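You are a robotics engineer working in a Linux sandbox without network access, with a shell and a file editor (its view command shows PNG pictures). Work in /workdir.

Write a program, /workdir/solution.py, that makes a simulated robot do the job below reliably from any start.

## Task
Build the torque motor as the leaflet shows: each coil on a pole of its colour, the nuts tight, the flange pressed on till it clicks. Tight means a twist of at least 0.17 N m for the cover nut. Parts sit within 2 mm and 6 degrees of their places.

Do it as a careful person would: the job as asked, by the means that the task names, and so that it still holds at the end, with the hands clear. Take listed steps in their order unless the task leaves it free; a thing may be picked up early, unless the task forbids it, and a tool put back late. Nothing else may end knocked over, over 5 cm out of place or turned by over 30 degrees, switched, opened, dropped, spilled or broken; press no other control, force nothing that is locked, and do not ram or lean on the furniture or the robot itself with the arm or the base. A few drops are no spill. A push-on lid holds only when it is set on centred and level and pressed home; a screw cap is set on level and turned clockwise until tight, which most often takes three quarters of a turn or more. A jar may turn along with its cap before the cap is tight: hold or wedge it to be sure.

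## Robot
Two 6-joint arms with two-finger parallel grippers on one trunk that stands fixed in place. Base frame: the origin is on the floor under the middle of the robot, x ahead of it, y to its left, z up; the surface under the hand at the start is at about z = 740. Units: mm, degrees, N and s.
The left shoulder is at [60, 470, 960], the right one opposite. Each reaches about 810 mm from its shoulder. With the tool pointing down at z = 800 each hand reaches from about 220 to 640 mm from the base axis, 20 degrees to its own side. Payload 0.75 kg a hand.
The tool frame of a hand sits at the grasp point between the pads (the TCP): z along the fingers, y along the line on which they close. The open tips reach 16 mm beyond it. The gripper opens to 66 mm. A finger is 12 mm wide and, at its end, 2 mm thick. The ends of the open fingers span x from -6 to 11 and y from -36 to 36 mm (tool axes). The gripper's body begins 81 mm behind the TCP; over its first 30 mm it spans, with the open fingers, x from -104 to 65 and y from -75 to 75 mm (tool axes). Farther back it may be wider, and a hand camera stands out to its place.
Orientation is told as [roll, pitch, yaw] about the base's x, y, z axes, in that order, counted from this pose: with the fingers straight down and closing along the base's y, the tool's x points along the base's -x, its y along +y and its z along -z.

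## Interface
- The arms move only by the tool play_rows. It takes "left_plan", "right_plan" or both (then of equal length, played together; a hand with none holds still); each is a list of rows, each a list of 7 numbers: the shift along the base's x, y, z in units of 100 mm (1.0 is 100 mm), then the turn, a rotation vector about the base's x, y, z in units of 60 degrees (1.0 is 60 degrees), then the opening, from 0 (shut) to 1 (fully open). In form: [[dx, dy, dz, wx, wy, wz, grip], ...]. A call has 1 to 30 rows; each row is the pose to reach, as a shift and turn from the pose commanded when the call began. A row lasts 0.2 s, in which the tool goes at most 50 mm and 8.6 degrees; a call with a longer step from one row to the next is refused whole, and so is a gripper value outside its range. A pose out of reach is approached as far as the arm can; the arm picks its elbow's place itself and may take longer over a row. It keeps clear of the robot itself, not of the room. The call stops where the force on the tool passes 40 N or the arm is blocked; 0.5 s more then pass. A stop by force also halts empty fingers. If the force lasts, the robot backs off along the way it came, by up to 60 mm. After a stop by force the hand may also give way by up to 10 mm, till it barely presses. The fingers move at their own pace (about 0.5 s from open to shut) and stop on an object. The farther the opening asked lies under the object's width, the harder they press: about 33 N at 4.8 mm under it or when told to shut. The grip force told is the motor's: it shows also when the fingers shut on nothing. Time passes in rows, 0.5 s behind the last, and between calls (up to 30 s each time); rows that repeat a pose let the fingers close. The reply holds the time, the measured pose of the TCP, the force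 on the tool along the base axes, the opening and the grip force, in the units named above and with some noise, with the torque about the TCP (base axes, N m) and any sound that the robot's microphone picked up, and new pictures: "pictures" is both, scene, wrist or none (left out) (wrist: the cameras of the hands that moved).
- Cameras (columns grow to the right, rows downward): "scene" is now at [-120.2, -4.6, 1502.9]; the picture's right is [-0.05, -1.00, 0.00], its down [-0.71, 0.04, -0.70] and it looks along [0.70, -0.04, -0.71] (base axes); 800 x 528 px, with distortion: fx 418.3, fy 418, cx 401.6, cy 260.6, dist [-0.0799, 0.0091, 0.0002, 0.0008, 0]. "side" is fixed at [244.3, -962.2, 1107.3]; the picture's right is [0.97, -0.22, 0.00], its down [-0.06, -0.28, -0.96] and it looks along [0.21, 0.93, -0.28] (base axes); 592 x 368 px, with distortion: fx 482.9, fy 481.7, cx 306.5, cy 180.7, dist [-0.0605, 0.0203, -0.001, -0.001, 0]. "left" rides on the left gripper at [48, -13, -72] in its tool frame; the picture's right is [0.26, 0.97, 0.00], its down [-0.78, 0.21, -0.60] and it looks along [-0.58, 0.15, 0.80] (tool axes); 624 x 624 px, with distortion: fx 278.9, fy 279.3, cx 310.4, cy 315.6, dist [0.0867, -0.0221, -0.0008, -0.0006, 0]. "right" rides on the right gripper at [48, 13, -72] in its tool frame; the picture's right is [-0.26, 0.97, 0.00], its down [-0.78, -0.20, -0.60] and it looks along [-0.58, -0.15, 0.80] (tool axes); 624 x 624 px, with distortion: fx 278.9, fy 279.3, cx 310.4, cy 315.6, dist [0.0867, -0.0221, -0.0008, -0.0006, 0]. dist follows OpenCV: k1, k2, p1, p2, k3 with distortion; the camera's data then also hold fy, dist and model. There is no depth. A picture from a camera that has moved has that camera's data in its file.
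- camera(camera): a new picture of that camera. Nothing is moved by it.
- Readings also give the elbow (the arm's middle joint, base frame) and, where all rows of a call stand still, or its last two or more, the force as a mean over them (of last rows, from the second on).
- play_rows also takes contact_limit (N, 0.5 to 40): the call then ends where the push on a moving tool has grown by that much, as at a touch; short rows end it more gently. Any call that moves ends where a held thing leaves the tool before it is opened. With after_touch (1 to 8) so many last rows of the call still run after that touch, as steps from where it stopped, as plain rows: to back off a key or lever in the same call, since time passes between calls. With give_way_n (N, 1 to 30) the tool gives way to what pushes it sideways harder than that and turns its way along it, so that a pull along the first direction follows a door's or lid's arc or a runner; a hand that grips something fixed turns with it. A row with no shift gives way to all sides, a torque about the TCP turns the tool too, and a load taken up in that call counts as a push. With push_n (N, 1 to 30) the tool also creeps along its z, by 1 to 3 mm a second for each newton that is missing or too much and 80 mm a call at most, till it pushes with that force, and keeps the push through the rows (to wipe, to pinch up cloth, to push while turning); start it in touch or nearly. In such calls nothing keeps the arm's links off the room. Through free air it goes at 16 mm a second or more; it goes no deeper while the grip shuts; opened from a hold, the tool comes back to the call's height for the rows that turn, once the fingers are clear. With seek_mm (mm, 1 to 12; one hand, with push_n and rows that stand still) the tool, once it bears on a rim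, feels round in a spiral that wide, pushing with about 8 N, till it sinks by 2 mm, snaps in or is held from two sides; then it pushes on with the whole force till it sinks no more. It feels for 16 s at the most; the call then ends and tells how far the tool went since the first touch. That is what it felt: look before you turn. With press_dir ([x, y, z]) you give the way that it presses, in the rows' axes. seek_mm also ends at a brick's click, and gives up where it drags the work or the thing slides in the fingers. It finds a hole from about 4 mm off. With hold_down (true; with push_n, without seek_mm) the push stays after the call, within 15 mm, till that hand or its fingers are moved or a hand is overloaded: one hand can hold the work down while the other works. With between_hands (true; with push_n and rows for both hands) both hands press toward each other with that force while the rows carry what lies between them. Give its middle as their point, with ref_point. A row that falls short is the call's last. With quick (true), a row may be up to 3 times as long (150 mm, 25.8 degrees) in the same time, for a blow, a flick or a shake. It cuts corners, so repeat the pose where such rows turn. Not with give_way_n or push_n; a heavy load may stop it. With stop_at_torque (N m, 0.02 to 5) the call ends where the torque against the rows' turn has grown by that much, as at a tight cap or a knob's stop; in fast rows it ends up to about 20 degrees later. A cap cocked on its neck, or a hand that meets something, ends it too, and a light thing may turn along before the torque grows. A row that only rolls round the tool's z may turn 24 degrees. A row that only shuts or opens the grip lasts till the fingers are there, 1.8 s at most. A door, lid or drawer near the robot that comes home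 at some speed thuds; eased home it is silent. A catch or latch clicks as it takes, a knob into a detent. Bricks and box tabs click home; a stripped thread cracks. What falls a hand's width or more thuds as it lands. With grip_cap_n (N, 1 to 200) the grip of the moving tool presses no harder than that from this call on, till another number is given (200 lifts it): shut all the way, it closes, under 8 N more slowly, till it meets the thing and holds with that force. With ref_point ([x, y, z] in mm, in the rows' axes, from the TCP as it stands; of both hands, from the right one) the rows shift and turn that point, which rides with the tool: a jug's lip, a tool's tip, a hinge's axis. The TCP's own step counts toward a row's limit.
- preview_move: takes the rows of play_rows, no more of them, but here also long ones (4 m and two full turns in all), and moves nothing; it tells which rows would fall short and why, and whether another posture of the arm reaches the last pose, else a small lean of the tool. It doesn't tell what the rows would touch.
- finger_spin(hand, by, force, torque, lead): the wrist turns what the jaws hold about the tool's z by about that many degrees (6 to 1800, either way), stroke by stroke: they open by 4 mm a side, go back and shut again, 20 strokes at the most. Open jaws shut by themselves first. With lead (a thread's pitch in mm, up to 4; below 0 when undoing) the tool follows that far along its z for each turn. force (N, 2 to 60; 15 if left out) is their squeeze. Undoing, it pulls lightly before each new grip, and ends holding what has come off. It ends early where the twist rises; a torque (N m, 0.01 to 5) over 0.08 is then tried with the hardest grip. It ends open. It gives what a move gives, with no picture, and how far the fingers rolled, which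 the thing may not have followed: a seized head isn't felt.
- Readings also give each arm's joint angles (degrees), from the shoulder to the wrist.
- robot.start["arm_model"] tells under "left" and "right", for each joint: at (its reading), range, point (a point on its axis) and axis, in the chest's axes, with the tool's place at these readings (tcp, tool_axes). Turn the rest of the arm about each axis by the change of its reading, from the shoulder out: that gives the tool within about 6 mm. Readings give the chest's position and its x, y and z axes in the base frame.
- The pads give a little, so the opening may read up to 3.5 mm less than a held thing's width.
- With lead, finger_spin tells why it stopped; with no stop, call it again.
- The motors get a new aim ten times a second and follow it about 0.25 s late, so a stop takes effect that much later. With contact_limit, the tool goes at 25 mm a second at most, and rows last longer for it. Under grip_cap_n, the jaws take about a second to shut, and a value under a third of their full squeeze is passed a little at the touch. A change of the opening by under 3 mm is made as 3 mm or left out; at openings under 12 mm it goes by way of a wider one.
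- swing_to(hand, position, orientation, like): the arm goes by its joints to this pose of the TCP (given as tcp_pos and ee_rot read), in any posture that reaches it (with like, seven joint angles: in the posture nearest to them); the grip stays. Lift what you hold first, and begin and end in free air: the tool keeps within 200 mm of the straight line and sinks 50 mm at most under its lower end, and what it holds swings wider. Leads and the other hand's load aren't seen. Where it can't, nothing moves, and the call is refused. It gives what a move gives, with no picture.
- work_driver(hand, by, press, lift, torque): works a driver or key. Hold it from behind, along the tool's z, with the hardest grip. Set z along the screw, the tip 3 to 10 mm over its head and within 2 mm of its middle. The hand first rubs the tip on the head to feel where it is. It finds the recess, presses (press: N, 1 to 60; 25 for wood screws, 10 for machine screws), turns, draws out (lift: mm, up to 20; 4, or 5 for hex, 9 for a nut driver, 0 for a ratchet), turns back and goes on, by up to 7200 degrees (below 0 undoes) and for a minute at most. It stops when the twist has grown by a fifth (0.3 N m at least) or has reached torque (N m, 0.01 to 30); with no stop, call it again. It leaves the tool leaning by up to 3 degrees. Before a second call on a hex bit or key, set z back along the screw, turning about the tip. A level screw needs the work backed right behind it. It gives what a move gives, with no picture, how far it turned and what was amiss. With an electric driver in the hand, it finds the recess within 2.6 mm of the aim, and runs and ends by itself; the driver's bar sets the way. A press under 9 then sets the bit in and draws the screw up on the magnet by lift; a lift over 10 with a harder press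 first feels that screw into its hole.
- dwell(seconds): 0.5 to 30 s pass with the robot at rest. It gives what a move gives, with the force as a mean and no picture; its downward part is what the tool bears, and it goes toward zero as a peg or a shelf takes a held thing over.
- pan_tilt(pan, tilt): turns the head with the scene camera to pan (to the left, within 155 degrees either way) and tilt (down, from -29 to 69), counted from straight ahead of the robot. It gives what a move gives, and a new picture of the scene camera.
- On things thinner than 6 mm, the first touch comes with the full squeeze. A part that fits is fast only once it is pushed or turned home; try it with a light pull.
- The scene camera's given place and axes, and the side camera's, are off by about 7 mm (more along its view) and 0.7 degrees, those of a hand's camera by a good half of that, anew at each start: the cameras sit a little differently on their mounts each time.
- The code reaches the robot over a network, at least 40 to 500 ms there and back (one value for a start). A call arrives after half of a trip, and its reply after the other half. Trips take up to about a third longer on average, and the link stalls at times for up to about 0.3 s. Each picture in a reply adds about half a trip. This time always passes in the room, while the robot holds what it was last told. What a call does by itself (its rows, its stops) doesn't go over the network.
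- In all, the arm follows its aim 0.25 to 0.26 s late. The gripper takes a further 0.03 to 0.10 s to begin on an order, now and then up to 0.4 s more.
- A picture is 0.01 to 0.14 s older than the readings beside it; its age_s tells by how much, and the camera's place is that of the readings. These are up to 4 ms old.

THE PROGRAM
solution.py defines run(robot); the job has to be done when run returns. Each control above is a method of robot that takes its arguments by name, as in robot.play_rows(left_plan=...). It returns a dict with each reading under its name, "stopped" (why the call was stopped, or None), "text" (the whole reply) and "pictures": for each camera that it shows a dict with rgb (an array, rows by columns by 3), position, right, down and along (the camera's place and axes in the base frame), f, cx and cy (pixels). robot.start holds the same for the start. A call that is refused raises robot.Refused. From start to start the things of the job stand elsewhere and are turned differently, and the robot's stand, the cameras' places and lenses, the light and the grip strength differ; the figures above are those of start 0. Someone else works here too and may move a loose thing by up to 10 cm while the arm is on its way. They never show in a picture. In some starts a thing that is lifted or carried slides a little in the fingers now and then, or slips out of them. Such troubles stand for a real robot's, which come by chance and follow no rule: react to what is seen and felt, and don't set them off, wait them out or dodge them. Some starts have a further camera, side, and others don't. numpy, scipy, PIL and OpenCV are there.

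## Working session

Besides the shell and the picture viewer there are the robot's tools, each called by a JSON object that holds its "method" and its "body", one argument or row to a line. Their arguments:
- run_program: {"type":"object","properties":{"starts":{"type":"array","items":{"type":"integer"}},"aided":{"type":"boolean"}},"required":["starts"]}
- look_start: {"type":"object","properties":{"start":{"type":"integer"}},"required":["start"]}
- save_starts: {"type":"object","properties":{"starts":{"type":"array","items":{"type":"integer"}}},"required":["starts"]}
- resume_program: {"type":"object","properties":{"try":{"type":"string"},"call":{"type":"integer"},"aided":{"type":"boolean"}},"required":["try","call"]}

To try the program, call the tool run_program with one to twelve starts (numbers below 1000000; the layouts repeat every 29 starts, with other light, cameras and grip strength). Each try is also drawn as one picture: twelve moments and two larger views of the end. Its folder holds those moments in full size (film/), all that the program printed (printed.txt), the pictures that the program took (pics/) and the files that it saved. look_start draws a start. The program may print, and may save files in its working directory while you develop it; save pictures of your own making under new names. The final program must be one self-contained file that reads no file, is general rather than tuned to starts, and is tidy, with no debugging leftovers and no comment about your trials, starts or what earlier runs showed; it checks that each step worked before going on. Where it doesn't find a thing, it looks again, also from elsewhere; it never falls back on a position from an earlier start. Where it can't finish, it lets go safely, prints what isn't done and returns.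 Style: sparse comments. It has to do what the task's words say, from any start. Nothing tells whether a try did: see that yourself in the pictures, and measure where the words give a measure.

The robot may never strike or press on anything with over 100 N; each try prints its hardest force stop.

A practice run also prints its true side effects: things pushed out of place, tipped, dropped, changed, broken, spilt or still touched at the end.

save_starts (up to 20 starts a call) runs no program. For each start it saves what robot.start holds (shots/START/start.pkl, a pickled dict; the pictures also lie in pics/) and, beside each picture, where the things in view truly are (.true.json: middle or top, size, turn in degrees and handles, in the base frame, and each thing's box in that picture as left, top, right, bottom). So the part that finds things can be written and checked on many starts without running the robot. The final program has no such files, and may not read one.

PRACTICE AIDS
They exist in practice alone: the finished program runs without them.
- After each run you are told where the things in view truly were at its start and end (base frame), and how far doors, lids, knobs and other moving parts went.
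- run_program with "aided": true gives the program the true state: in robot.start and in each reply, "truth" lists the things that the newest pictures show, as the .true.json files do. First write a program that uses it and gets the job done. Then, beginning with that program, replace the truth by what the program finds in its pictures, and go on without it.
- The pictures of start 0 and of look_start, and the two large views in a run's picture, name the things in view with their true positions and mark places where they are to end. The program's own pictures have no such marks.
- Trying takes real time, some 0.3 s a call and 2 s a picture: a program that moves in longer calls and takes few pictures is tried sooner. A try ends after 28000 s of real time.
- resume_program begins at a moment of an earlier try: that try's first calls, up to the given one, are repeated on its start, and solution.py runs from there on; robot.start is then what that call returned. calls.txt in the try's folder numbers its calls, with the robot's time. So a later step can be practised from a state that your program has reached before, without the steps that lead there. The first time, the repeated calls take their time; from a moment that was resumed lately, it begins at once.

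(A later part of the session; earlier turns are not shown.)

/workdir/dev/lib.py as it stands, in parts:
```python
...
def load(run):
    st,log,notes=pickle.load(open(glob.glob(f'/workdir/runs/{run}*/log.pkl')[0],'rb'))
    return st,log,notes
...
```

```bash
cd /workdir; cat dev/src/40_motor.py dev/src/50_plan.py
```

```text
# ---------------------------------------------------------------- the motor and the arms' calibration

def stator_body():
    body = rings((82, 0, 16), (9, 16, 44), (6, 44, 65.5))
    for pole in POLES:
        body += rings((8, 16, 41), at=pole)
    for stud in STUDS:
        body += rings((5.5, 16, 56), (3, 56, 73), at=stud)
    return body


def stator_outline():
    solids = rings((9, 16, 43.7), (6, 43.7, 64.9))
    circles = rings((81.8, 15.95), (81.8, 2), (9, 43.7), (6, 64.9))
    for pole in POLES:
        solids += rings((7.95, 16, 40.5), at=pole)
        circles += rings((19.55, 16), (7.95, 40.5), at=pole)
    for stud in STUDS:
        solids += rings((5.4, 16, 55.5), (3, 55.5, 72), at=stud)
        circles += rings((5.4, 55.5), (2, 73.1), at=stud)
    return solids, circles


class Calibration:
    """Finds each arm's encoder offsets, and the stator's places (x, y, yaw), from what the hand cameras saw."""

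    def __init__(self, hands):
        self.hands, self.sightings, self.places = hands, [], []

    def add(self, picture, fit, of_stator):
        spread = np.linalg.inv(fit.information + 1e-6 * np.eye(6)) * 4 + np.diag(np.r_[[0.7] * 3, rad([0.15] * 3)] ** 2)
        rows = list(range(6)) if of_stator else [2, 3, 4]
        weights = np.linalg.cholesky(np.linalg.inv(spread[np.ix_(rows, rows)])).T @ np.eye(6)[rows]
        P, R = picture.tool
        self.sightings.append((picture.hand, picture.q, R.T @ fit.R, (fit.t - P) @ R, weights,
                               len(self.places) - 1 if of_stator else None))

    def solve(self):
        for _ in range(3):
            x = np.concatenate([hand.offsets for hand in self.hands] + self.places)
            prior = np.r_[np.full(12, 1 / rad(1.6)), np.zeros(len(x) - 12)]
            A, b = [np.diag(prior + 1e-4)], [-prior * x]
            for hand, q, R_seen, t_seen, weights, index in self.sightings:
                P, R, J = hand.true(q)
                place = np.zeros(3) if index is None else self.places[index]
                tilt = righting((R @ R_seen)[:, 2]).T if index is None else R @ R_seen @ turn(-UP * place[2])
                miss = weights @ np.r_[P + R @ t_seen - on_table(place), rotvec(tilt)]
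                D, first = np.zeros((6, len(x))), 6 * self.hands.index(hand)
                D[:, first:first + 6] = np.vstack([J[:3] + np.cross(J[3:].T, R @ t_seen).T, J[3:]])
                if index is not None:
                    D[[0, 1, 5], 12 + 3 * index + np.arange(3)] = -1
                trust = 1 / np.sqrt(1 + miss @ miss / 30)
                A.append(trust * weights @ D)
                b.append(-trust * miss)
            x = x + np.linalg.lstsq(np.vstack(A), np.concatenate(b), rcond=None)[0]
            for k, hand in enumerate(self.hands):
                hand.offsets = x[6 * k:6 * k + 6]
            self.places = list(x[12:].reshape(-1, 3))
        for hand in self.hands:
            hand.update()


class Motor:
    """The stator, where it stands, and the parts that sit on it as (kind, foot in its own axes)."""

    def __init__(self, calibration):
        self.calibration, self.fitted = calibration, []
        self.votes = np.zeros((len(POLES), len(COLOURS)))

    @property
    def t(self):
        return on_table(self.calibration.places[-1])

    @property
    def yaw(self):
        return self.calibration.places[-1][2]

    def at(self, point):
        return self.t + turn(UP * self.yaw) @ point

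    def solids(self, but=None):
        own = stator_body() + [solid for kind, foot in self.fitted if foot is not but for solid in kind.solids(foot)]
        return [(*self.at([x, y, 0])[:2], r, TABLE + z0, TABLE + z1) for x, y, r, z0, z1 in own]

    def shape(self, masks=(), but=None):
        """The edges that show on the motor as far as it is built; the cover's plate is clear and the rotor has play."""
        (solids, circles), masks = stator_outline(), rings((81.8, 0, 16)) + list(masks)
        for kind, foot in self.fitted:
            if foot is but:
                continue
            masks += [(x, y, r - 0.6, z0, z1 - 1) for x, y, r, z0, z1 in kind.solids(foot) if r < 80]
            if kind not in (ROTOR, FLANGE, NUT):
                solids += [(*foot[:2], r, foot[2] + z0, foot[2] + z1) for _, _, r, z0, z1 in kind.shape.solids]
                circles += [(*foot[:2], r, foot[2] + z) for _, _, r, z in kind.shape.circles]
        return Shape(solids, circles, 3, masks)

    def find(self, picture, near, reach, cell=1.5):
        """The best fit of the motor within `reach` of a place, at any turn; None if nothing is like it."""
        shape, shifts, fits = self.shape(), grid(span(6, 3), span(6, 3), [0]), []
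        for t in round_things(picture, 16, (81.8,), near, reach + 90, cell, 3):
            base = Fit(picture, Shape((), rings((81.8, 16), (81.8, 2)), 3, rings((81.8, 0, 16))), EYE, t, [6, 6, 6, 2, 2, 0.01],
                       reaches=(6, 4, 3))
            guesses = []
            for R in (base.R @ turn(UP * yaw) for yaw in rad(np.arange(0, 120, 4))):
                scores = search(picture, shape, R, base.t, shifts, blur=2)
                guesses.append((scores.max(), R, base.t + shifts[scores.argmax()]))
            fits += [Fit(picture, shape, R, t, [4, 4, 4, 2, 2, 2], reaches=(8, 6, 4, 3, 2, 2))
                     for _, R, t in sorted(guesses, key=lambda g: -g[0])[:5]]
        fit = max(fits, key=lambda fit: fit.support * fit.in_view, default=None)
        if fit is None or fit.support < 0.48:
            return None
        if self.calibration.places:
            fit.R = fit.R @ turn(UP * rad(120) * np.round(wrap(self.yaw - bearing_of(fit.R[:, 0])) / rad(120)))
        return fit

    def sight(self, picture, masks=()):
        """The motor's fit close to where it is known to be."""
        shape, R, t = self.shape(masks), turn(UP * self.yaw), self.t
        for shifts, blur in ((grid(span(6, 2), span(6, 2), span(4, 2)), 2), (grid(*[span(2, 1)] * 3), 0)):
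            t = t + shifts[search(picture, shape, R, t, shifts, blur).argmax()]
        return Fit(picture, shape, R, t, [1.5, 1.5, 1.5, 0.5, 0.5, 0.7], reaches=(4, 3, 2, 2), pivot=UP * 40)

    def note(self, picture, fit, leeway):
        """Learns from a fit; if it is off by more than `leeway`, the motor has moved."""
        if not self.calibration.places or norm((fit.t - self.t)[:2]) + 60 * abs(wrap(bearing_of(fit.R[:, 0]) - self.yaw)) > leeway:
            self.calibration.places.append(np.r_[fit.t[:2], bearing_of(fit.R[:, 0])])
        self.calibration.add(picture, fit, True)
        self.calibration.solve()

    def read_colours(self, picture, fit):
        for votes, pole in zip(self.votes, POLES):
            P = pole + circle(16.5, 16.2)
            P = P[~hidden(P, (picture.t - fit.t) @ fit.R, self.shape().masks)]
            colour = picture.colour(fit.t + P @ fit.R.T)
            votes += [colour in shades for shades in COLOURS.values()]

    def free_seats(self, kind):
        if kind in COILS:
            seats = [pole for pole, votes in zip(POLES, self.votes) if COILS[votes.argmax()] is kind]
        else:
            seats = STUDS if kind is NUT else [CENTRE]
        return [seat for seat in seats if not any(k is kind and norm((foot - seat)[:2]) < 1 for k, foot in self.fitted)]


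# ---------------------------------------------------------------- which hand does what, and how it leans

LEANS = rad([0, 8, 16, 22, 28, 34, 40, 45, 50])
HEADINGS = rad(np.arange(0, 360, 10))
HAND_OVER = 12.0


@dataclass
class Move:
    """One hand takes a part with the attitude `take` and brings it with the attitude `give` to a seat or a spot."""
    cost: float
    hand: Hand
    part: Part
    take: np.ndarray
    give: np.ndarray
    seat: np.ndarray = None
    spot: np.ndarray = None


class Planner:
    """Finds the easiest way to bring a part of one kind to one of its seats."""

    def __init__(self, work, kind):
        self.work, self.kind, self.motor = work, kind, work.motor
        self.known = {}

    def costs(self, hand, lean, t, shift=0.0, but=None):
        """Per heading, the effort of gripping the part with its foot at t."""
        kind, key = self.kind, (hand.side, lean, *t, shift, but)
            on_motor = t[2] > TABLE
            solids = self.motor.solids() + [s for p in self.work.loose if p is not but for s in p.kind.solids(p.t, 2)]
            opening = min(kind.width + (5 if on_motor else 12), FULL_OPEN)
            rise = kind.gates[0] - kind.seat + 8 if on_motor else kind.height + 25 - kind.grip
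            back = np.inf if on_motor else max(t[0] + kind.radius + 15, self.motor.t[0] + 95 - 0.15 * abs(t - self.motor.t)[1])
            self.known[key] = hand.efforts(t + kind.grip * UP, opening, solids, lean, HEADINGS + shift, rise, kind.weight, back)

    def pair(self, hand, lean, part, t, yaw=None):
        """The cheapest move of a part to t, turned to `yaw` (in thirds of a turn) if that is given; or None."""
        shift = 0.0 if yaw is None else yaw - part.yaw
        total = self.costs(hand, lean, part.t, but=part)[:, None]
        if not np.isfinite(total).any():
            return None
        total = total + self.costs(hand, lean, t, shift, but=part if t[2] == TABLE else None)
        if yaw is not None:
            k = np.arange(len(HEADINGS))
            total = np.where((k[:, None] - k) % 12 == 0, total, np.inf)
        for index in np.argsort(total, axis=None)[:8]:
            i, j = np.unravel_index(index, total.shape)
            take, give = attitude(HEADINGS[i], lean), attitude(HEADINGS[j] + shift, lean)
            grip = self.kind.grip * UP
            if np.isfinite(total[i, j]) and hand.reaches(part.t + grip, take) and hand.reaches(t + grip, give):
                return Move(total[i, j] + (hand is not self.work.busy), hand, part, take, give)
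        return None

    def direct(self, part, grips):
        moves = []
        for _, hand, lean, seat in grips:
            move = self.pair(hand, lean, part, self.motor.at(seat + self.kind.seat * UP),
                             self.motor.yaw if self.kind is COVER else None)
            if move:
                move.seat = seat
                moves.append(move)
        return min(moves, key=lambda move: move.cost, default=None)

    def spots(self, part, hands):
        """Free places on the table, the roomiest and handiest first."""
        edge = self.work.table_edge
        others = [s for p in self.work.loose if p is not part for s in p.kind.solids(p.t)] + self.motor.solids()[:1]
        options = []
        for x, y in grid(*[np.arange(a, b, 12) for a, b in zip(edge.min(0), edge.max(0))]):
            t = on_table((x, y))
            room = clearance(t[None], others) - self.kind.radius
            if room > 14 and cv2.pointPolygonTest(edge, (x, y), True) > 0.7 * self.kind.radius:
                far = [norm((t - hand.shoulder)[:2]) for hand in hands]
                options.append((300 / min(room, 45) + sum(max(0, d - 520) / 12 + max(0, 330 - d) / 6 for d in far), t))
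        return [t for _, t in sorted(options, key=lambda o: o[0])]

    def relay(self, part, grips):
        """The cheapest move of a part to a spot from where it can be brought to its seat."""
        takers, moves = sorted(grips, key=lambda g: g[0])[:4], []
        for hand in self.work.hands:
            leans = [lean for lean in LEANS if np.isfinite(self.costs(hand, lean, part.t, but=part)).any()][:3]
            for t in self.spots(part, (hand, takers[0][1]))[:8] if leans else ():
                move = min(filter(None, (self.pair(hand, lean, part, t) for lean in leans)), key=lambda m: m.cost, default=None)
                after = move and self.direct(Part(part.kind, t, part.yaw + heading_of(move.give) - heading_of(move.take)), takers)
                if after:
                    move.spot, move.cost = t, 0.4 * move.cost + after.cost + HAND_OVER
                    moves.append(move)
        return min(moves, key=lambda move: move.cost, default=None)

    def best(self, parts, may_relay):
        kind = self.kind
        grips = [(self.costs(hand, lean, self.motor.at(seat + kind.seat * UP)).min(), hand, lean, seat)
                 for hand in self.work.hands for lean in LEANS for seat in self.motor.free_seats(kind)]
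        grips = [grip for grip in grips if np.isfinite(grip[0])]
        if not grips:
            raise Trouble(f'no hand reaches the seat of the {kind.name}')
        if kind is NUT:
            farthest = max((grip[3] for grip in grips), key=lambda seat: min(g[0] for g in grips if g[3] is seat))
            grips = [grip for grip in grips if grip[3] is farthest]
        moves = list(filter(None, (self.direct(part, grips) for part in parts)))
        ideal = 2 * min(grip[0] for grip in grips)
        if not moves or may_relay and min(move.cost for move in moves) > ideal + HAND_OVER + 3:
            moves += filter(None, (self.relay(part, grips) for part in parts))
        if not moves:
            raise Trouble(f'no way was found to bring the {kind.name} to its seat')
        return min(moves, key=lambda move: move.cost)


def widest_stroke(hands, point, solids):
    """The hand, lean and run of headings that turn a nut at `point` farthest with the least effort."""
    options = []
    for hand, lean in itertools.product(hands, LEANS):
        headings = hand.outward(point) + rad(np.arange(120, -121, -4))
        costs = hand.efforts(point, NUT.width + 10, solids, lean, headings, 8)
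        fine = [cost < deg(lean) / 6 + 14 and hand.reaches(point, attitude(h, lean)) for cost, h in zip(costs, headings)]
        runs = [list(run) for good, run in itertools.groupby(range(len(fine)), fine.__getitem__) if good]
        run = max(runs, key=len, default=[])
        if len(run) > 4:
            options.append((400 / len(run) + costs[run].mean(), hand, lean, headings[run]))
    if not options:
        raise Trouble('no hand can turn a nut')
    return min(options, key=lambda o: o[0])[1:]
```

```bash
cd /workdir; cat dev/src/60_work.py
```

```text
# ---------------------------------------------------------------- finding things

FLOOR = TABLE + 135


class Bench:
    """The two hands and what they know of the motor and the loose parts."""

    def __init__(self, robot):
        self.link = Link(robot)
        self.hands = self.link.arms = [Hand(self.link, side) for side in ('left', 'right')]
        self.calibration = Calibration(self.hands)
        self.motor = Motor(self.calibration)
        self.loose, self.table_edge = [], None
        self.busy = None

    def lookout(self, hand, y=470):
        hand.travel(np.array([330, y * np.sign(hand.shoulder[1]), TABLE + 230]), attitude(0, rad(12)), FLOOR, opening=FULL_OPEN)

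    def use(self, hand):
        if self.busy not in (None, hand):
            self.lookout(self.busy)
        self.busy = hand

    def nearest_hand(self, place):
        return min(self.hands, key=lambda hand: norm(hand.shoulder - place))

    def view(self, hand, target, distance, swing=0.0, least=0.0):
        """A picture of a place from about `distance`, or None if this hand can't get there."""
        for lean in LEANS[LEANS >= least]:
            R = attitude(hand.outward(target) + swing, lean)
            P = target - R @ [-20, 0, distance]
            if P[2] > TABLE + 120 and 230 < hand.stretch(P, R) < 585 and hand.inverse(P, R) is not None:
                self.use(hand)
                hand.travel(P, R, FLOOR, opening=FULL_OPEN)
                return hand.look()
        return None

    def observe(self, picture, middle, reach):
        for part in scan(picture, middle, reach):
            known = any(other.kind is part.kind and norm(other.t - part.t) < 14 for other in self.loose)
            near = norm((part.t - self.nearest_hand(part.t).shoulder)[:2]) < 780
            if near and not known and norm(part.t - self.motor.t) > 75 + part.kind.radius:
                self.loose = [other for other in self.loose if not overlap(part, other)] + [part]

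    def spot_motor(self):
        for pan, tilt in ((0, 45), (-20, 50), (20, 50)):
            picture = Picture(self.link.call('pan_tilt', pan=pan, tilt=tilt)['pictures']['scene'])
            fit = self.motor.find(picture, [520, 0], 380, cell=2.5)
            if fit:
                return fit.t
        raise Trouble('the stator was not found')

    def study_motor(self, hand, near):
        """Looks at the stator from several sides, which also calibrates the arm."""
        seen = 0
        for distance, swing, least in ((170, 0, 0), (130, 0.9, 0), (130, -0.9, 0), (130, 0, 0.45), (200, 0.4, 0.2)):
            picture = self.view(hand, on_table(near) + 30 * UP, distance, swing, least)
            fit = picture and self.motor.find(picture, near, 110)
            if fit:
                self.motor.note(picture, fit, 15 if seen else 45)
                self.motor.read_colours(picture, fit)
                near, seen = self.motor.t, seen + 1
        if seen < 2:
            raise Trouble(f'the {hand.side} hand did not see the stator')

    def prepare(self):
        for hand in self.hands:
            self.lookout(hand)
            hand.look()
            hand.measure_mount(self.link.reading['pictures'][hand.side])
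        near = self.spot_motor()
        hands = sorted(self.hands, key=lambda hand: norm(hand.shoulder - near))
        for hand in hands:
            self.study_motor(hand, near)
            near = self.motor.t
        if any(len(self.motor.free_seats(kind)) != 2 for kind in COILS):
            raise Trouble('the colours of the poles were not made out')
        for hand, y in itertools.product(hands[::-1], (60, 260, 470)):
            self.use(hand)
            self.lookout(hand, y)
            self.observe(hand.look(), hand.P + [140, 0, 0], 300)
        things = [part.t + circle(part.kind.radius, 0) for part in self.loose] + [self.motor.t + circle(82, 0)]
        self.table_edge = cv2.convexHull(np.vstack(things)[:, :2].astype(np.float32))[:, 0]

    def of_kind(self, kind):
        return [part for part in self.loose if part.kind is kind]

    def look_for(self, kind, places):
        """Looks at these places in turn until one more part of this kind turns up."""
        had = len(self.of_kind(kind))
        for place, swing in places:
            picture = self.view(self.nearest_hand(place), on_table(place), 220, swing)
            if picture:
                self.observe(picture, place, 250)
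            if len(self.of_kind(kind)) > had:
                return

    def hunt(self, kind):
        places = [on_table(xy) for y in (200, 0, 400, -200, -400, 580) for xy in ((570, y), (380, y))]
        self.look_for(kind, [(place, swing) for swing in (0.0, 0.8) for place in places])
        if not self.of_kind(kind):
            raise Trouble(f'no {kind.name} was found')

    def sight_motor(self, picture, kind, foot):
        """The motor's fit in a picture in which a part with its foot at `foot` hides some of it."""
        own = (foot - self.motor.t) @ turn(UP * self.motor.yaw)
        fit = self.motor.sight(picture, [s for s in kind.solids(own, 1) if s[2] < 80])
        if fit.support < 0.35:
            raise Trouble('the motor is not where it was')
        return fit

    def measure(self, picture, kind, foot):
        """The fit of a part that should sit on the motor with its foot at `foot`; its `off` tells how far it is from there."""
        motor = self.sight_motor(picture, kind, self.motor.at(foot))
        masks = [(x - foot[0], y - foot[1], r, z0 - foot[2], z1 - foot[2]) for x, y, r, z0, z1 in self.motor.shape(but=foot).masks]
        shape = Shape(kind.shape.solids, kind.shape.circles, kind.shape.spacing, kind.shape.masks + masks)
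        t, shifts = motor.t + motor.R @ foot, grid([0], [0], np.arange(-7, 26, 0.5))
        t = t + shifts[search(picture, shape, motor.R, t, shifts).argmax()]
        fit = Fit(picture, shape, motor.R, t, [0.5, 0.5, 2, 1.5, 1.5, 0.01], reaches=(3, 2, 2))
        fit.off, fit.tilt, fit.motor = (fit.t - motor.t) @ motor.R - foot, slant(motor.R.T @ fit.R[:, 2]), motor
        return fit


# ---------------------------------------------------------------- sliding a part on

class Insertion:
    """Slides the held part down onto its seat, as one picture shows the two, feeling for the hole where it stalls."""

    def __init__(self, hand, motor, seat, R):
        self.hand, self.kind, self.axes, self.origin = hand, hand.kind, motor.R, motor.t + motor.R @ (seat * FLAT)
        self.R, self.aside = R, np.zeros(3)
        if self.kind is COVER:
            self.R = turn(UP * wrap(bearing_of(motor.R[:, 0]) - bearing_of((hand.R @ hand.held[0])[:, 0]), rad(120))) @ hand.R

    def place(self):
        return (self.hand.foot() - self.origin) @ self.axes

    def height(self):
        return self.place()[2]

    def pose(self, height):
        return self.hand.carrying(self.origin + self.axes @ (self.aside + UP * height), self.R)

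    def press(self, depth, **move):
        self.hand.nudge(self.hand.held[1], depth, **move)

    def hover(self, gate, shift=CENTRE):
        """Lines the part up so that the shoulder alone takes it through the gate; the other joints then add no error."""
        hand = self.hand
        arc = hand.jacobian(hand.held[1])[:3, 1]
        P, R = self.pose(gate)
        hand.settle(P + shift + 2.5 * arc / arc[2], R, hand.held[1], spin=0.6 if self.kind is COVER else 3, along=arc)

    def feel(self, gate, depth):
        """Drags the part over the rim in a zigzag, outward only, as the arm would press harder on its way in."""
        out = polar(1, self.hand.outward(self.origin))
        self.hover(gate, -2.2 * out)
        self.press(self.height() - gate + 3)
        for k, ahead in enumerate(np.linspace(-2.2, 2.6, 10)):
            if self.height() < gate - 2.5:
                break
            P, R = self.pose(self.height())
            side = (-1) ** k * np.cross(UP, out)
            shift = self.origin + self.axes @ self.aside + ahead * out + 3.2 * side - self.hand.foot()
            spin = rotvec(R @ self.hand.R.T)[2] + rad(1.5) * (1, -1, 0)[k % 3] if self.kind is COVER else 0
            self.press(depth, shift=side * (shift @ side) + out * max(shift @ out, 0), spin=spin)

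    def enter(self, gate):
        if self.height() > gate + 10:
            self.hand.go(*self.pose(gate + 4), speed=6, learn=False)
        self.hover(gate)
        for depth in (4, 7):
            if self.height() > gate - 2.5:
                self.press(self.height() - gate + depth)
        for depth in (4, 7):
            if self.height() > gate - 2.5:
                self.feel(gate, depth)
        return self.height() < gate - 2.5

    def sink(self):
        stalls, out = 0, polar(1, self.hand.outward(self.origin))
        while self.height() > self.kind.seat + 1.2 and stalls < 5:
            before = self.height()
            self.aside = self.place() * FLAT * (0.3 if self.kind is ROTOR else 0.7)
            if before > self.kind.seat + 3:
                self.hand.go(*self.pose(max(before - 7, self.kind.seat + 0.5)), speed=4, learn=False)
            if before - self.height() < 1:
                stalls += 1
                self.press(2 + 2 * stalls, shift=(stalls > 1) * (-1) ** stalls * (2.5 * np.cross(UP, out) + 0.5 * out))
        return self.height() < self.kind.seat + 2.5

    def run(self):
        if all(self.enter(gate) for gate in self.kind.gates) and self.sink():
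            return True
        self.hand.go(*self.pose(self.kind.gates[0] + 9), speed=8, learn=False)
        return False


# ---------------------------------------------------------------- the work

STEPS = [(COILS[0], 2), (COILS[1], 2), (COILS[2], 2), (BEARING, 1), (ROTOR, 1), (COVER, 1), (NUT, 3), (FLANGE, 1)]
NUT_OPENING = NUT.width + 10


class Work(Bench):

    def approach(self, move):
        """Brings the hand over the part and measures it; returns the picture and the fit, or None if it is gone."""
        hand, part, kind = move.hand, move.part, move.part.kind
        self.use(hand)
        hand.travel(*gripping(part.t + UP * (kind.height + 25), move.take), FLOOR, opening=FULL_OPEN)
        picture = hand.look()
        fit = locate(picture, kind, part.t, 16)
        if not looks_like(picture, kind, fit, 0.45) or abs(fit.t[2] - TABLE) > 7:
            self.loose.remove(part)
            self.look_for(kind, [(part.t, 0.0), (part.t, 0.8)])
            return None
        part.t = on_table(fit.t)
        if kind is COVER:
            fit.R = cover_yaw(picture, fit)
            part.yaw = bearing_of(fit.R[:, 0])
        self.observe(picture, part.t, 110)
        return picture, fit

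    def pick(self, move, picture, fit):
        hand, kind = move.hand, move.part.kind
        above, there = (gripping(fit.t + UP * z, move.take) for z in (kind.height + 12, kind.grip))
        hand.go(*above, opening=min(kind.width + 12, FULL_OPEN))
        hand.settle(*above, GRIP_POINT, side=1.5, height=4, tilt=1.5, tries=6)
        hand.go(*there, speed=8)
        if hand.settle(*there, GRIP_POINT, side=1.0, height=1.2, tilt=1.0, tries=8) > 3:
            raise Trouble(f'the fingers did not get around the {kind.name}')
        hand.play([], 0)
        if abs(hand.opening - kind.width + 1) > 3.5:
            raise Trouble(f'the fingers missed the {kind.name}')
        t = (fit.t - hand.P) @ hand.R
        hand.kind, hand.held, hand.load = kind, (hand.R.T @ (fit.R if kind is COVER else EYE), t - [0, t[1], 0]), kind.weight
        hand.origin = move.part.t, move.take
        self.loose.remove(move.part)
        hand.lift(25)
        self.calibration.add(picture, fit, False)
        self.calibration.solve()

    def put_down(self, hand, spot, R):
        hand.travel(*hand.carrying(spot + 18 * UP, R), FLOOR)
        hand.measure_held(hand.look())
        hand.go(*hand.carrying(spot + 6 * UP, R), speed=8)
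        hand.go(*hand.carrying(spot, R), speed=6, learn=False)
        hand.nudge(hand.held[1], 5)
        self.loose.append(Part(hand.kind, on_table(hand.foot()), bearing_of((hand.R @ hand.held[0])[:, 0])))
        hand.let_go()
        hand.lift(35)

    def fetch(self, kind):
        """Ends with a part of this kind in the hand that can bring it to its seat."""
        may_relay = True
        for _ in range(8):
            if not self.of_kind(kind):
                self.hunt(kind)
            move = Planner(self, kind).best(self.of_kind(kind), may_relay)
            seen = self.approach(move)
            if seen is None:
                continue
            better = Planner(self, kind).best([move.part], may_relay)
            if better.hand is not move.hand or abs(slant(-better.take[:, 2]) - slant(-move.take[:, 2])) > 12:
                continue
            self.pick(better, *seen)
            if better.spot is None:
                return better
            self.put_down(better.hand, better.spot, better.give)
            may_relay = False
        raise Trouble(f'the {kind.name} could not be taken')

    def insert(self, move):
        hand, kind = move.hand, move.part.kind

        def sight():
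            picture = hand.look()
            hand.measure_held(picture)
            return self.sight_motor(picture, kind, hand.foot())

        top = max(solid[4] for solid in self.motor.solids()) - TABLE
        hand.travel(*hand.carrying(self.motor.at(move.seat + UP * (top + 16)), move.give), FLOOR)
        insertion = Insertion(hand, sight(), move.seat, move.give)
        hand.go(*insertion.pose(kind.gates[0] + 8), speed=12)
        for _ in range(3):
            if Insertion(hand, sight(), move.seat, move.give).run():
                hand.let_go()
                hand.lift(30)
                return
        raise Trouble(f'the {kind.name} did not go on')

    def fit(self, kind):
        move = self.fetch(kind)
        self.insert(move)
        foot, picture = move.seat + kind.seat * UP, move.hand.look()
        fit = self.measure(picture, kind, foot)
        self.motor.fitted.append((kind, foot))
        self.motor.note(picture, fit.motor, 2.5)

    def tighten(self, foot):
        """Screws the nut down stroke by stroke, the last ones short, since a slipping grip walks off the nut."""
        seat = foot * FLAT
        hand, lean, headings = widest_stroke(self.hands, self.motor.at(seat + UP * (NUT_TIGHT + NUT.grip)),
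                                             self.motor.solids(but=foot))
        middle, half = headings.mean(), np.ptp(headings) / 2
        self.use(hand)
        hand.travel(*gripping(self.motor.at(foot + UP * 40), attitude(middle, lean)), FLOOR, opening=FULL_OPEN)
        point = self.measure(hand.look(), NUT, foot).t + NUT.grip * UP

        def pose(swing):
            return gripping(point, attitude(middle + swing, lean))

        def swing_to(swing, **options):
            now = wrap(heading_of(hand.R) - middle)
            poses = [pose(s) for s in np.linspace(now, swing, 2 + int(abs(swing - now) / rad(7.5)))[1:]]
            hand.follow(hand.line(poses, 25), learn=False, **options)

        hand.go(pose(0)[0] + 15 * UP, pose(0)[1], opening=NUT_OPENING)
        hand.go(*pose(0), speed=8)
        tight, rolled = 0, 0.0
        for stroke in range(90):
            last = foot[2] < NUT_TIGHT + 0.3 + 2 * half / (2 * np.pi)
            reach = min(half, rad(22)) if last else half
            swing_to(reach, opening=NUT_OPENING)
            if stroke % 3 == 0:
                fit = self.measure(hand.look(), NUT, foot)
                point = fit.t + NUT.grip * UP
            hand.settle(*pose(reach), GRIP_POINT, side=1.5, height=2, tilt=2, spin=6, tries=4)
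            start = wrap(heading_of(hand.R) - middle)
            try:
                swing_to(-reach, opening=0, **{'stop_at_torque': 0.22} if last else {})
                felt = -hand.torque @ hand.R[:, 2] > 0.1 + 0.15 * np.cos(lean)
            except Stopped as stop:
                felt = 'torque' in str(stop)
            turned = (start - wrap(heading_of(hand.R) - middle)) / (2 * np.pi)
            rolled += turned
            trace('rolled', round(rolled * 360), (hand.P + hand.R @ GRIP_POINT - point) @ attitude(heading_of(hand.R)), hand.opening, round(-hand.torque @ hand.R[:, 2], 2), round(hand.torque[2], 2), felt, peek(hand))
            drop = min(turned, foot[2] - NUT_TIGHT)
            foot[2] -= drop
            point = point - drop * UP
            tight += felt and last
            if tight >= 3:
                break
        hand.play([], NUT_OPENING)
        hand.lift(30)
        picture = hand.look()
        self.motor.note(picture, self.measure(picture, NUT, foot).motor, 2.5)
        if tight < 3:
            raise Trouble('a nut did not get tight')

    def press_flange(self, foot):
        hand, clicks = self.busy, self.link.clicks
        R = hand.R
        tip = np.array([3, 0, 16.5]) if slant(-R[:, 2]) < 4 else np.array([7.5, 0, 16.5])
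        top = self.measure(hand.look(), FLANGE, foot).t + 14.2 * UP
        hand.go(top + 8 * UP - R @ tip, R, opening=0)
        hand.settle(top + 4 * UP - R @ tip, R, tip, side=1, height=2, tries=6)
        q = hand.inverse(top - R @ tip, R, hand.q)
        for push in (4, 10, 14, 17, 20, 23, 26, 30):
            hand.play([hand.order(q, SHOULDER, push)] * 2)
            trace('press', push, hand.P + hand.R @ tip - top, self.link.reading[hand.side + '_force'], self.link.clicks)
            if self.link.clicks > clicks:
                break
        hand.play([hand.order(q)])
        hand.lift(30)
        hand.play([], FULL_OPEN)
        self.measure(hand.look(), FLANGE, foot)

    def recover(self):
        hand = self.busy
        if hand is not None and hand.holds():
            hand.lift(30)
            self.put_down(hand, *hand.origin)
        elif hand is not None:
            kind, place = hand.kind, hand.P
            hand.let_go()
            hand.lift(40)
            if kind:
                self.look_for(kind, [(place, 0.0), (place, 0.8)])

    def insist(self, step, *arguments):
        for attempt in range(3):
            try:
                return step(*arguments)
            except Trouble:
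                self.recover()
                if attempt == 2:
                    raise

    def build(self):
        if self.table_edge is None:
            self.insist(self.prepare)
        for kind, count in STEPS:
            while sum(k is kind for k, _ in self.motor.fitted) < count:
                self.insist(self.fit, kind)
                if kind in (NUT, FLANGE):
                    self.insist(self.tighten if kind is NUT else self.press_flange, self.motor.fitted[-1][1])
        self.use(None)


def run(robot):
    Work(robot).build()
```

```bash
cd /workdir; cat dev/debug.py; cat dev/test_plan.py; cat dev/build.sh
```

```text
# ======== development only
import pickle, time, traceback, os, sys
np.set_printoptions(precision=2,suppress=True,linewidth=200)
LOG=[]; NOTES=[]; OUT=open('out.txt','w'); LINK=[None]; BASE=[0]
def trace(*a):
    l=LINK[0]; print(f"[{BASE[0]+len(LOG)} {l.reading['time_s']:.0f}s]",*a,file=OUT,flush=True)
_call=Link.call
def _logged(self,name,**kw):
    LINK[0]=self; r=_call(self,name,**kw); keep={k:v for k,v in r.items() if k!='text'}
    keep['pictures']={c:dict(p,rgb=cv2.imencode('.jpg',p['rgb'],[cv2.IMWRITE_JPEG_QUALITY,97,cv2.IMWRITE_JPEG_SAMPLING_FACTOR,cv2.IMWRITE_JPEG_SAMPLING_FACTOR_444])[1]) for c,p in r.get('pictures',{}).items()}
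    LOG.append((name,kw,keep,[(a.q.copy(),a.offsets.copy(),a.sag.copy()) for a in self.arms]))
    if r.get('stopped'): trace('STOPPED',r['stopped'][:130])
    extra={k:v for k,v in r.items() if k not in KEYS and k not in('truth','taken','stops so far') and 'mean force' not in k and 'joints allow' not in k and not k.startswith('stopped')}
    if extra: trace('REPLY',extra)
    return r
KEYS={'stopped','text','time_s','pictures','chest position','chest axes','head pan, tilt','arm_model'}|{s+'_'+k for s in('left','right') for k in('tcp_pos','ee_rot','force','ft_torque','opening','grip_force','joint angles','elbow')}
Link.call=_logged
_fit=Fit.__init__
def _fitted(self,picture,shape,R,t,*a,**k):
    _fit(self,picture,shape,R,t,*a,**k); self.picture=picture; self.shape=shape
Fit.__init__=_fitted
def show(fit,tag):
    p=fit.picture; P=placed(p,fit.shape,fit.R,fit.t)[0]; u=p.project(P); u=u[sample(p.free,u)>.99]
    NOTES.append((BASE[0]+len(LOG),tag,getattr(p,'index',None),u.astype(np.float32),fit.R,fit.t,p.R,p.t,fit.support))
def truth(name,near):
    tr=[t for t in LINK[0].reading.get('truth') or [] if t['name']==name]
    if not tr: return ''
    t=min(tr,key=lambda t:norm(np.array(t['centre'][:2])-near[:2])); return t['centre'],t['yaw'],t['tilt']
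def peek(hand):
    if 'truth' not in LINK[0].reading: return ''
    LINK[0].call('camera',camera=hand.side); return truth('cover nut',hand.P)
def wrapfit(owner,name,tag,what):
    f=getattr(owner,name)
    def g(*a,**k):
        r=f(*a,**k); fit=r[1] if isinstance(r,tuple) else r
        if fit is None: trace('  '+tag,'NONE'); return r
        nm=what(a); show(fit,tag+' '+nm); trace(f'  {tag} {nm} t',fit.t,'tilt',deg(rotvec(righting(fit.R[:,2]).T))[:2],f'yaw {deg(bearing_of(fit.R[:,0])):.1f} sup {fit.support:.2f}/{fit.count}',truth(nm,fit.t))
        return r
    setattr(owner,name,g)
wrapfit(Motor,'find','find',lambda a:'motor stator'); wrapfit(Motor,'sight','sight',lambda a:'motor stator'); wrapfit(Work,'approach','locate',lambda a:a[1].part.kind.name); wrapfit(Hand,'measure_held','held',lambda a:a[0].kind.name)
_measure=Bench.measure
def _measured(self,p,kind,foot):
    f=_measure(self,p,kind,foot); show(f,'measure '+kind.name); trace('measured',kind.name,round(foot[2],1),f.off,f'tilt {f.tilt:.1f} sup {f.support:.2f}/{f.count}'); return f
Bench.measure=_measured
def wrapins(name):
    f=getattr(Insertion,name)
    def g(self,*a,**k):
        r=f(self,*a,**k); trace('   ',name,*[round(x,1) for x in a[:1]],self.place(),r if r is not None else ''); return r
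    setattr(Insertion,name,g)
for _n in('hover','press','feel','enter','sink'): wrapins(_n)
_ws=widest_stroke
def widest_stroke(*a):
    r=_ws(*a); trace('stroke',r[0].side,round(deg(r[1])),deg(r[2][[0,-1]])); return r
_look=Hand.look
def _looked(self,*a,**k):
    p=_look(self,*a,**k); p.index=(len(LOG)-1,self.side); return p
Hand.look=_looked
_settle=Arm.settle
def _settled(self,P,R,tip,**k):
    n=len(LOG); ok=_settle(self,P,R,tip,**k); trace(f'  settle {ok:.1f}',len(LOG)-n,self.P+self.R@tip-P-R@tip,deg(rotvec(self.R@R.T))); return ok
Arm.settle=_settled
_best=Planner.best
def _planned(self,*a,**k):
    t=time.process_time(); m=_best(self,*a,**k); trace(f'  plan {self.kind.name} {m.hand.side} lean {slant(-m.take[:,2]):.0f} take {deg(heading_of(m.take)):.0f} give {deg(heading_of(m.give)):.0f} cost {m.cost:.1f}',m.part.t[:2],'seat' if m.spot is None else 'SPOT',m.seat if m.spot is None else m.spot,f'cpu {time.process_time()-t:.1f}'); return m
Planner.best=_planned
_trouble=Trouble.__init__
def _troubled(self,*a):
    _trouble(self,*a)
    if not isinstance(self,Stopped) and LINK[0]: trace('TROUBLE',type(self).__name__,*a)
Trouble.__init__=_troubled
_observe=Bench.observe
def _observed(self,*a,**k):
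    old=list(self.loose); _observe(self,*a,**k); new=[p for p in self.loose if p not in old]; gone=[p for p in old if p not in self.loose]
    if new or gone: trace('  map +',[(p.kind.name,*p.t[:2].round().astype(int).tolist()) for p in new],'-',[p.kind.name for p in gone])
Bench.observe=_observed
ALL=COILS+[BEARING,ROTOR,COVER,NUT,FLANGE]
class _Out(pickle.Pickler):
    def persistent_id(self,o):
        if isinstance(o,Kind): return ('kind',o.name)
        if o is LINK[0].robot: return ('robot',)
        if isinstance(o,type) and globals().get(o.__name__) is o and o.__name__ in('Work','Link','Hand','Motor','Calibration','Part'): return ('class',o.__name__)
def snapshot(w):
    pics=w.link.reading.pop('pictures'); _Out(open(f'snap_{BASE[0]+len(LOG)}.pkl','wb'),2).dump(w); w.link.reading['pictures']=pics
def restore(robot,run,call):
    class _In(pickle.Unpickler):
        def persistent_load(self,p): return robot if p[0]=='robot' else globals()[p[1]] if p[0]=='class' else next(k for k in ALL if k.name==p[1])
    w=_In(open(f'/workdir/runs/{run}/snap_{call}.pkl','rb')).load(); w.link.reading.update(robot.start); LINK[0]=w.link; BASE[0]=call
    return w
_step=Work.fit
def _stepped(self,kind,*a,**k):
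    trace('=====',kind.name); snapshot(self); return _step(self,kind,*a,**k)
Work.fit=_stepped
_run=run
def run(robot):
    t0=time.time(); LINK[0]=Link(robot)
    try: (globals().get('experiment') or _run)(robot)
    except Exception: traceback.print_exc(file=OUT); traceback.print_exc(limit=-2)
    finally:
        import resource
        trace('real time',round(time.time()-t0),'cpu',round(time.process_time()),'MB',resource.getrusage(resource.RUSAGE_SELF).ru_maxrss//1000); pickle.dump((robot.start,LOG,NOTES),open('log.pkl','wb'))
exec(open('/workdir/dev/lib.py').read())
import types,time
L=pickle.load(open('dev/layouts.pkl','rb'))
def trace(*a): print(*a)
KINDS={k.name:k for k in COILS+[BEARING,ROTOR,COVER,NUT,FLANGE]}
for s in map(int,sys.argv[1:]):
    st=pickle.load(open(f'shots/{s}/start.pkl','rb')); w=Work(types.SimpleNamespace(start=st)); t0=time.time()
    m=[t for t in L[s] if t['name']=='motor stator'][0]; w.calibration.places.append(np.r_[m['centre'][:2],rad(m['yaw'])])
    for k in range(6): w.motor.votes[k,k%3]=1
    w.loose=[Part(KINDS[t['name']],on_table(t['centre']),rad(t['yaw'])) for t in L[s] if t['name'] in KINDS]
    things = [part.t + circle(part.kind.radius, 0) for part in w.loose] + [w.motor.t + circle(82, 0)]
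    w.table_edge = cv2.convexHull(np.vstack(things)[:, :2].astype(np.float32))[:, 0]
    out=[f'{s}:']
    try:
      for kind,n in STEPS:
        for _ in range(n):
            may=True
            for _ in range(3):
                mv=Planner(w,kind).best(w.of_kind(kind),may); w.busy=mv.hand; out.append(f"{kind.name.split()[-1][:2]}{mv.hand.side[0].upper()}{slant(-mv.take[:,2]):.0f}"+(f'[{mv.cost:.0f}]' if mv.cost>34 else '')+('>' if mv.spot is not None else ''))
                if mv.spot is None: break
                mv.part.t=mv.spot; mv.part.yaw+=heading_of(mv.give)-heading_of(mv.take); may=False
            w.loose.remove(mv.part)
            if kind is NUT:
                h,l,hs=widest_stroke(w.hands,w.motor.at(mv.seat+UP*(NUT_TIGHT+NUT.grip)),w.motor.solids()); out.append(f'({h.side[0]}{deg(l):.0f}/{deg(np.ptp(hs)):.0f})')
            w.motor.fitted.append((kind,mv.seat+UP*(NUT_TIGHT if kind is NUT else kind.seat)))
    except Trouble as e: out.append(f'!!! {e}')
    print(*out,f'{time.time()-t0:.0f}s',flush=True)
#!/bin/sh
# build.sh final | dev [experiment.py]
cd /workdir
if [ "$1" = final ]; then cat dev/src/*.py > solution.py; else cat dev/src/*.py dev/debug.py $2 > solution.py; fi
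python -c "import ast;ast.parse(open('/workdir/solution.py').read())"
```

```bash
cd /workdir; cat dev/lib.py; ls runs | tail -30; ls shots/0 shots/0/pics; cat > /tmp/l.py <<'E'
import pickle,numpy as np
L=pickle.load(open('dev/layouts.pkl','rb'))
for s in (0,22,25,28):
    print(s)
    for t in L[s]: print('  ',t['name'],t['centre'],t.get('size'),t['yaw'])
E
python /tmp/l.py
```

```text
import glob,pickle,sys
for _f in sorted(glob.glob('/workdir/dev/src/*.py')): exec(compile(open(_f).read(),_f,'exec'))
_pi=Picture.__init__
def _pinit(self,d): _pi(self,d); self.rgb=np.asarray(d['rgb'],np.float32)/255
Picture.__init__=_pinit
np.set_printoptions(precision=2,suppress=True,linewidth=200)
def overlay(pic,items,sc=2,col=(255,0,255)):
    im=cv2.resize((pic.rgb[...,::-1]*255).astype(np.uint8),None,fx=sc,fy=sc,interpolation=cv2.INTER_CUBIC)
    for shape,R,t in items:
        u=pic.project(placed(pic,shape,R,t)[0]); u=u[sample(pic.free,u)>.99]
        for x in u: cv2.circle(im,tuple(np.round((x+.5)*sc-.5).astype(int).tolist()),1,col,-1)
    return im
def cut(pic,im,t,half,size=400):
    sc=im.shape[0]/pic.rgb.shape[0]; u=pic.project(np.array(t,float))*sc; h=half*pic.focal[0]/((t-pic.t)@pic.R[:,2])*sc
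    M=np.array([[size/2/h,0,size/2-u[0]*size/2/h],[0,size/2/h,size/2-u[1]*size/2/h]])
    return cv2.warpAffine(im,M,(size,size),flags=cv2.INTER_CUBIC)
def montage(ims,n,f='/tmp/c.png'):
    ims=list(ims)+[ims[0]*0]*(-len(ims)%n); cv2.imwrite(f,np.vstack([np.hstack(ims[i:i+n]) for i in range(0,len(ims),n)]))
def load(run):
    st,log,notes=pickle.load(open(glob.glob(f'/workdir/runs/{run}*/log.pkl')[0],'rb'))
    return st,log,notes
def pic_of(log,i,side):
    d=dict(log[i][2]['pictures'][side]); d['rgb']=cv2.imdecode(d['rgb'],1); return d
def notes_montage(run,sel,n=4,size=380,half=None,f='/tmp/c.png'):
    st,log,notes=load(run); ims=[]
    for i,tag,idx,u,R,t,pR,pt,sup in notes:
        if idx is None or not sel(i,tag): continue
        im=cv2.resize(pic_of(log,*idx)['rgb'][...,::-1],None,fx=3,fy=3,interpolation=cv2.INTER_CUBIC)
        c=(u.min(0)+u.max(0))/2*3 if len(u) else np.array([936,700]); h=(half or max(np.ptp(u,axis=0).max()*.62,40) if len(u) else 300)*3
        M=np.array([[size/2/h,0,size/2-c[0]*size/2/h],[0,size/2/h,size/2-c[1]*size/2/h]]); im=cv2.warpAffine(cv2.GaussianBlur(im,(0,0),max(h/size*.8,.1)),M,(size,size))
        for x in ((u+.5)*3-.5)@M[:,:2].T+M[:,2]: cv2.circle(im,tuple(np.round(x*16).astype(int).tolist()),12,(255,0,255),-1,cv2.LINE_AA,4)
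        cv2.putText(im,f'{i} {tag} {sup:.2f}',(3,14),0,.5,(255,255,255),1); ims.append(im)
    montage(ims,n,f)
003_start0
004_start0
005_start0
005_start3
006_start0
007_start0
008_start12
009_start12
010_start0
011_start0
012_start0
013_start19
014_start19
015_start19
016_start19
017_start19
018_start0
018_start13
018_start15
018_start22
018_start25
018_start6
019_start13
019_start19
019_start2
019_start7
020_start13
021_start13
shots/0:
pics
start.pkl

shots/0/pics:
000_left.json
000_left.png
000_left.true.json
000_right.json
000_right.png
000_right.true.json
000_scene.json
000_scene.png
000_scene.true.json
000_side.json
000_side.png
000_side.true.json
0
   motor stator [466.0, -78.0, 776.0] [164.0, 164.0, 73.0] -96.0
   red coil [294.0, -125.0, 752.0] [30.0, 30.0, 24.0] 9.0
   yellow coil [286.0, 25.0, 752.0] [30.0, 30.0, 24.0] 116.0
   blue coil [597.0, 82.0, 752.0] [30.0, 30.0, 24.0] -95.0
   red coil [554.0, 196.0, 752.0] [30.0, 30.0, 24.0] -66.0
   yellow coil [477.0, 59.0, 752.0] [30.0, 30.0, 24.0] 175.0
   blue coil [337.0, 82.0, 752.0] [30.0, 30.0, 24.0] -31.0
   ball bearing [436.0, 218.0, 745.0] [32.0, 32.0, 10.0] 1.0
   magnet rotor [336.0, -270.0, 761.0] [116.0, 116.0, 43.0] -173.0
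   motor cover [547.0, -330.0, 750.0] [164.0, 164.0, 20.0] -102.0
   output flange [632.0, -84.0, 747.0] [54.0, 54.0, 15.0] -3.0
   cover nut [401.0, 58.0, 749.0] [25.0, 25.0, 19.0] -72.0
   cover nut [622.0, -169.0, 749.0] [25.0, 25.0, 19.0] -144.0
   cover nut [409.0, 132.0, 749.0] [25.0, 25.0, 19.0] 145.0
22
   motor stator [615.0, -68.0, 776.0] [164.0, 164.0, 73.0] 4.0
   red coil [380.0, 356.0, 752.0] [30.0, 30.0, 24.0] 70.0
   yellow coil [350.0, 234.0, 752.0] [30.0, 30.0, 24.0] 146.0
   blue coil [478.0, 13.0, 752.0] [30.0, 30.0, 24.0] 17.0
   red coil [482.0, 300.0, 752.0] [30.0, 30.0, 24.0] -179.0
   yellow coil [400.0, 98.0, 752.0] [30.0, 30.0, 24.0] 129.0
   blue coil [633.0, 162.0, 752.0] [30.0, 30.0, 24.0] -172.0
   ball bearing [404.0, 183.0, 745.0] [32.0, 32.0, 10.0] 179.0
   magnet rotor [417.0, -208.0, 761.0] [116.0, 116.0, 43.0] 179.0
   motor cover [605.0, -283.0, 750.0] [164.0, 164.0, 20.0] 80.0
   output flange [485.0, 135.0, 747.0] [54.0, 54.0, 15.0] -91.0
   cover nut [465.0, -52.0, 749.0] [25.0, 25.0, 19.0] 154.0
   cover nut [385.0, -59.0, 749.0] [25.0, 25.0, 19.0] -86.0
   cover nut [425.0, 26.0, 749.0] [25.0, 25.0, 19.0] 92.0
25
   motor stator [571.0, -4.0, 776.0] [164.0, 164.0, 73.0] -11.0
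   red coil [530.0, 389.0, 752.0] [30.0, 30.0, 24.0] -49.0
   yellow coil [408.0, 26.0, 752.0] [30.0, 30.0, 24.0] -32.0
   blue coil [383.0, 93.0, 752.0] [30.0, 30.0, 24.0] -7.0
   red coil [605.0, 146.0, 752.0] [30.0, 30.0, 24.0] 106.0
   yellow coil [516.0, 192.0, 752.0] [30.0, 30.0, 24.0] 169.0
   blue coil [457.0, 168.0, 752.0] [30.0, 30.0, 24.0] 130.0
   ball bearing [403.0, 348.0, 745.0] [32.0, 32.0, 10.0] 10.0
   magnet rotor [436.0, -265.0, 761.0] [116.0, 116.0, 43.0] 41.0
   motor cover [664.0, -253.0, 750.0] [164.0, 164.0, 20.0] -63.0
   output flange [621.0, 314.0, 747.0] [54.0, 54.0, 15.0] -63.0
   cover nut [392.0, 268.0, 749.0] [25.0, 25.0, 19.0] 84.0
   cover nut [395.0, 172.0, 749.0] [25.0, 25.0, 19.0] 4.0
   cover nut [383.0, -33.0, 749.0] [25.0, 25.0, 19.0] -158.0
28
   motor stator [465.0, 22.0, 776.0] [164.0, 164.0, 73.0] -90.0
   red coil [649.0, 329.0, 752.0] [30.0, 30.0, 24.0] 1.0
   yellow coil [504.0, 215.0, 752.0] [30.0, 30.0, 24.0] 52.0
   blue coil [595.0, 144.0, 752.0] [30.0, 30.0, 24.0] -87.0
   red coil [425.0, -168.0, 752.0] [30.0, 30.0, 24.0] 20.0
   yellow coil [612.0, 247.0, 752.0] [30.0, 30.0, 24.0] 103.0
   blue coil [527.0, 300.0, 752.0] [30.0, 30.0, 24.0] 154.0
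   ball bearing [307.0, 406.0, 745.0] [32.0, 32.0, 10.0] -99.0
   magnet rotor [329.0, -295.0, 761.0] [116.0, 116.0, 43.0] -144.0
   motor cover [557.0, -363.0, 750.0] [164.0, 164.0, 20.0] 107.0
   output flange [342.0, 186.0, 747.0] [54.0, 54.0, 15.0] -67.0
   cover nut [587.0, 4.0, 749.0] [25.0, 25.0, 19.0] 101.0
   cover nut [328.0, -121.0, 749.0] [25.0, 25.0, 19.0] -30.0
   cover nut [416.0, 327.0, 749.0] [25.0, 25.0, 19.0] -126.0
```

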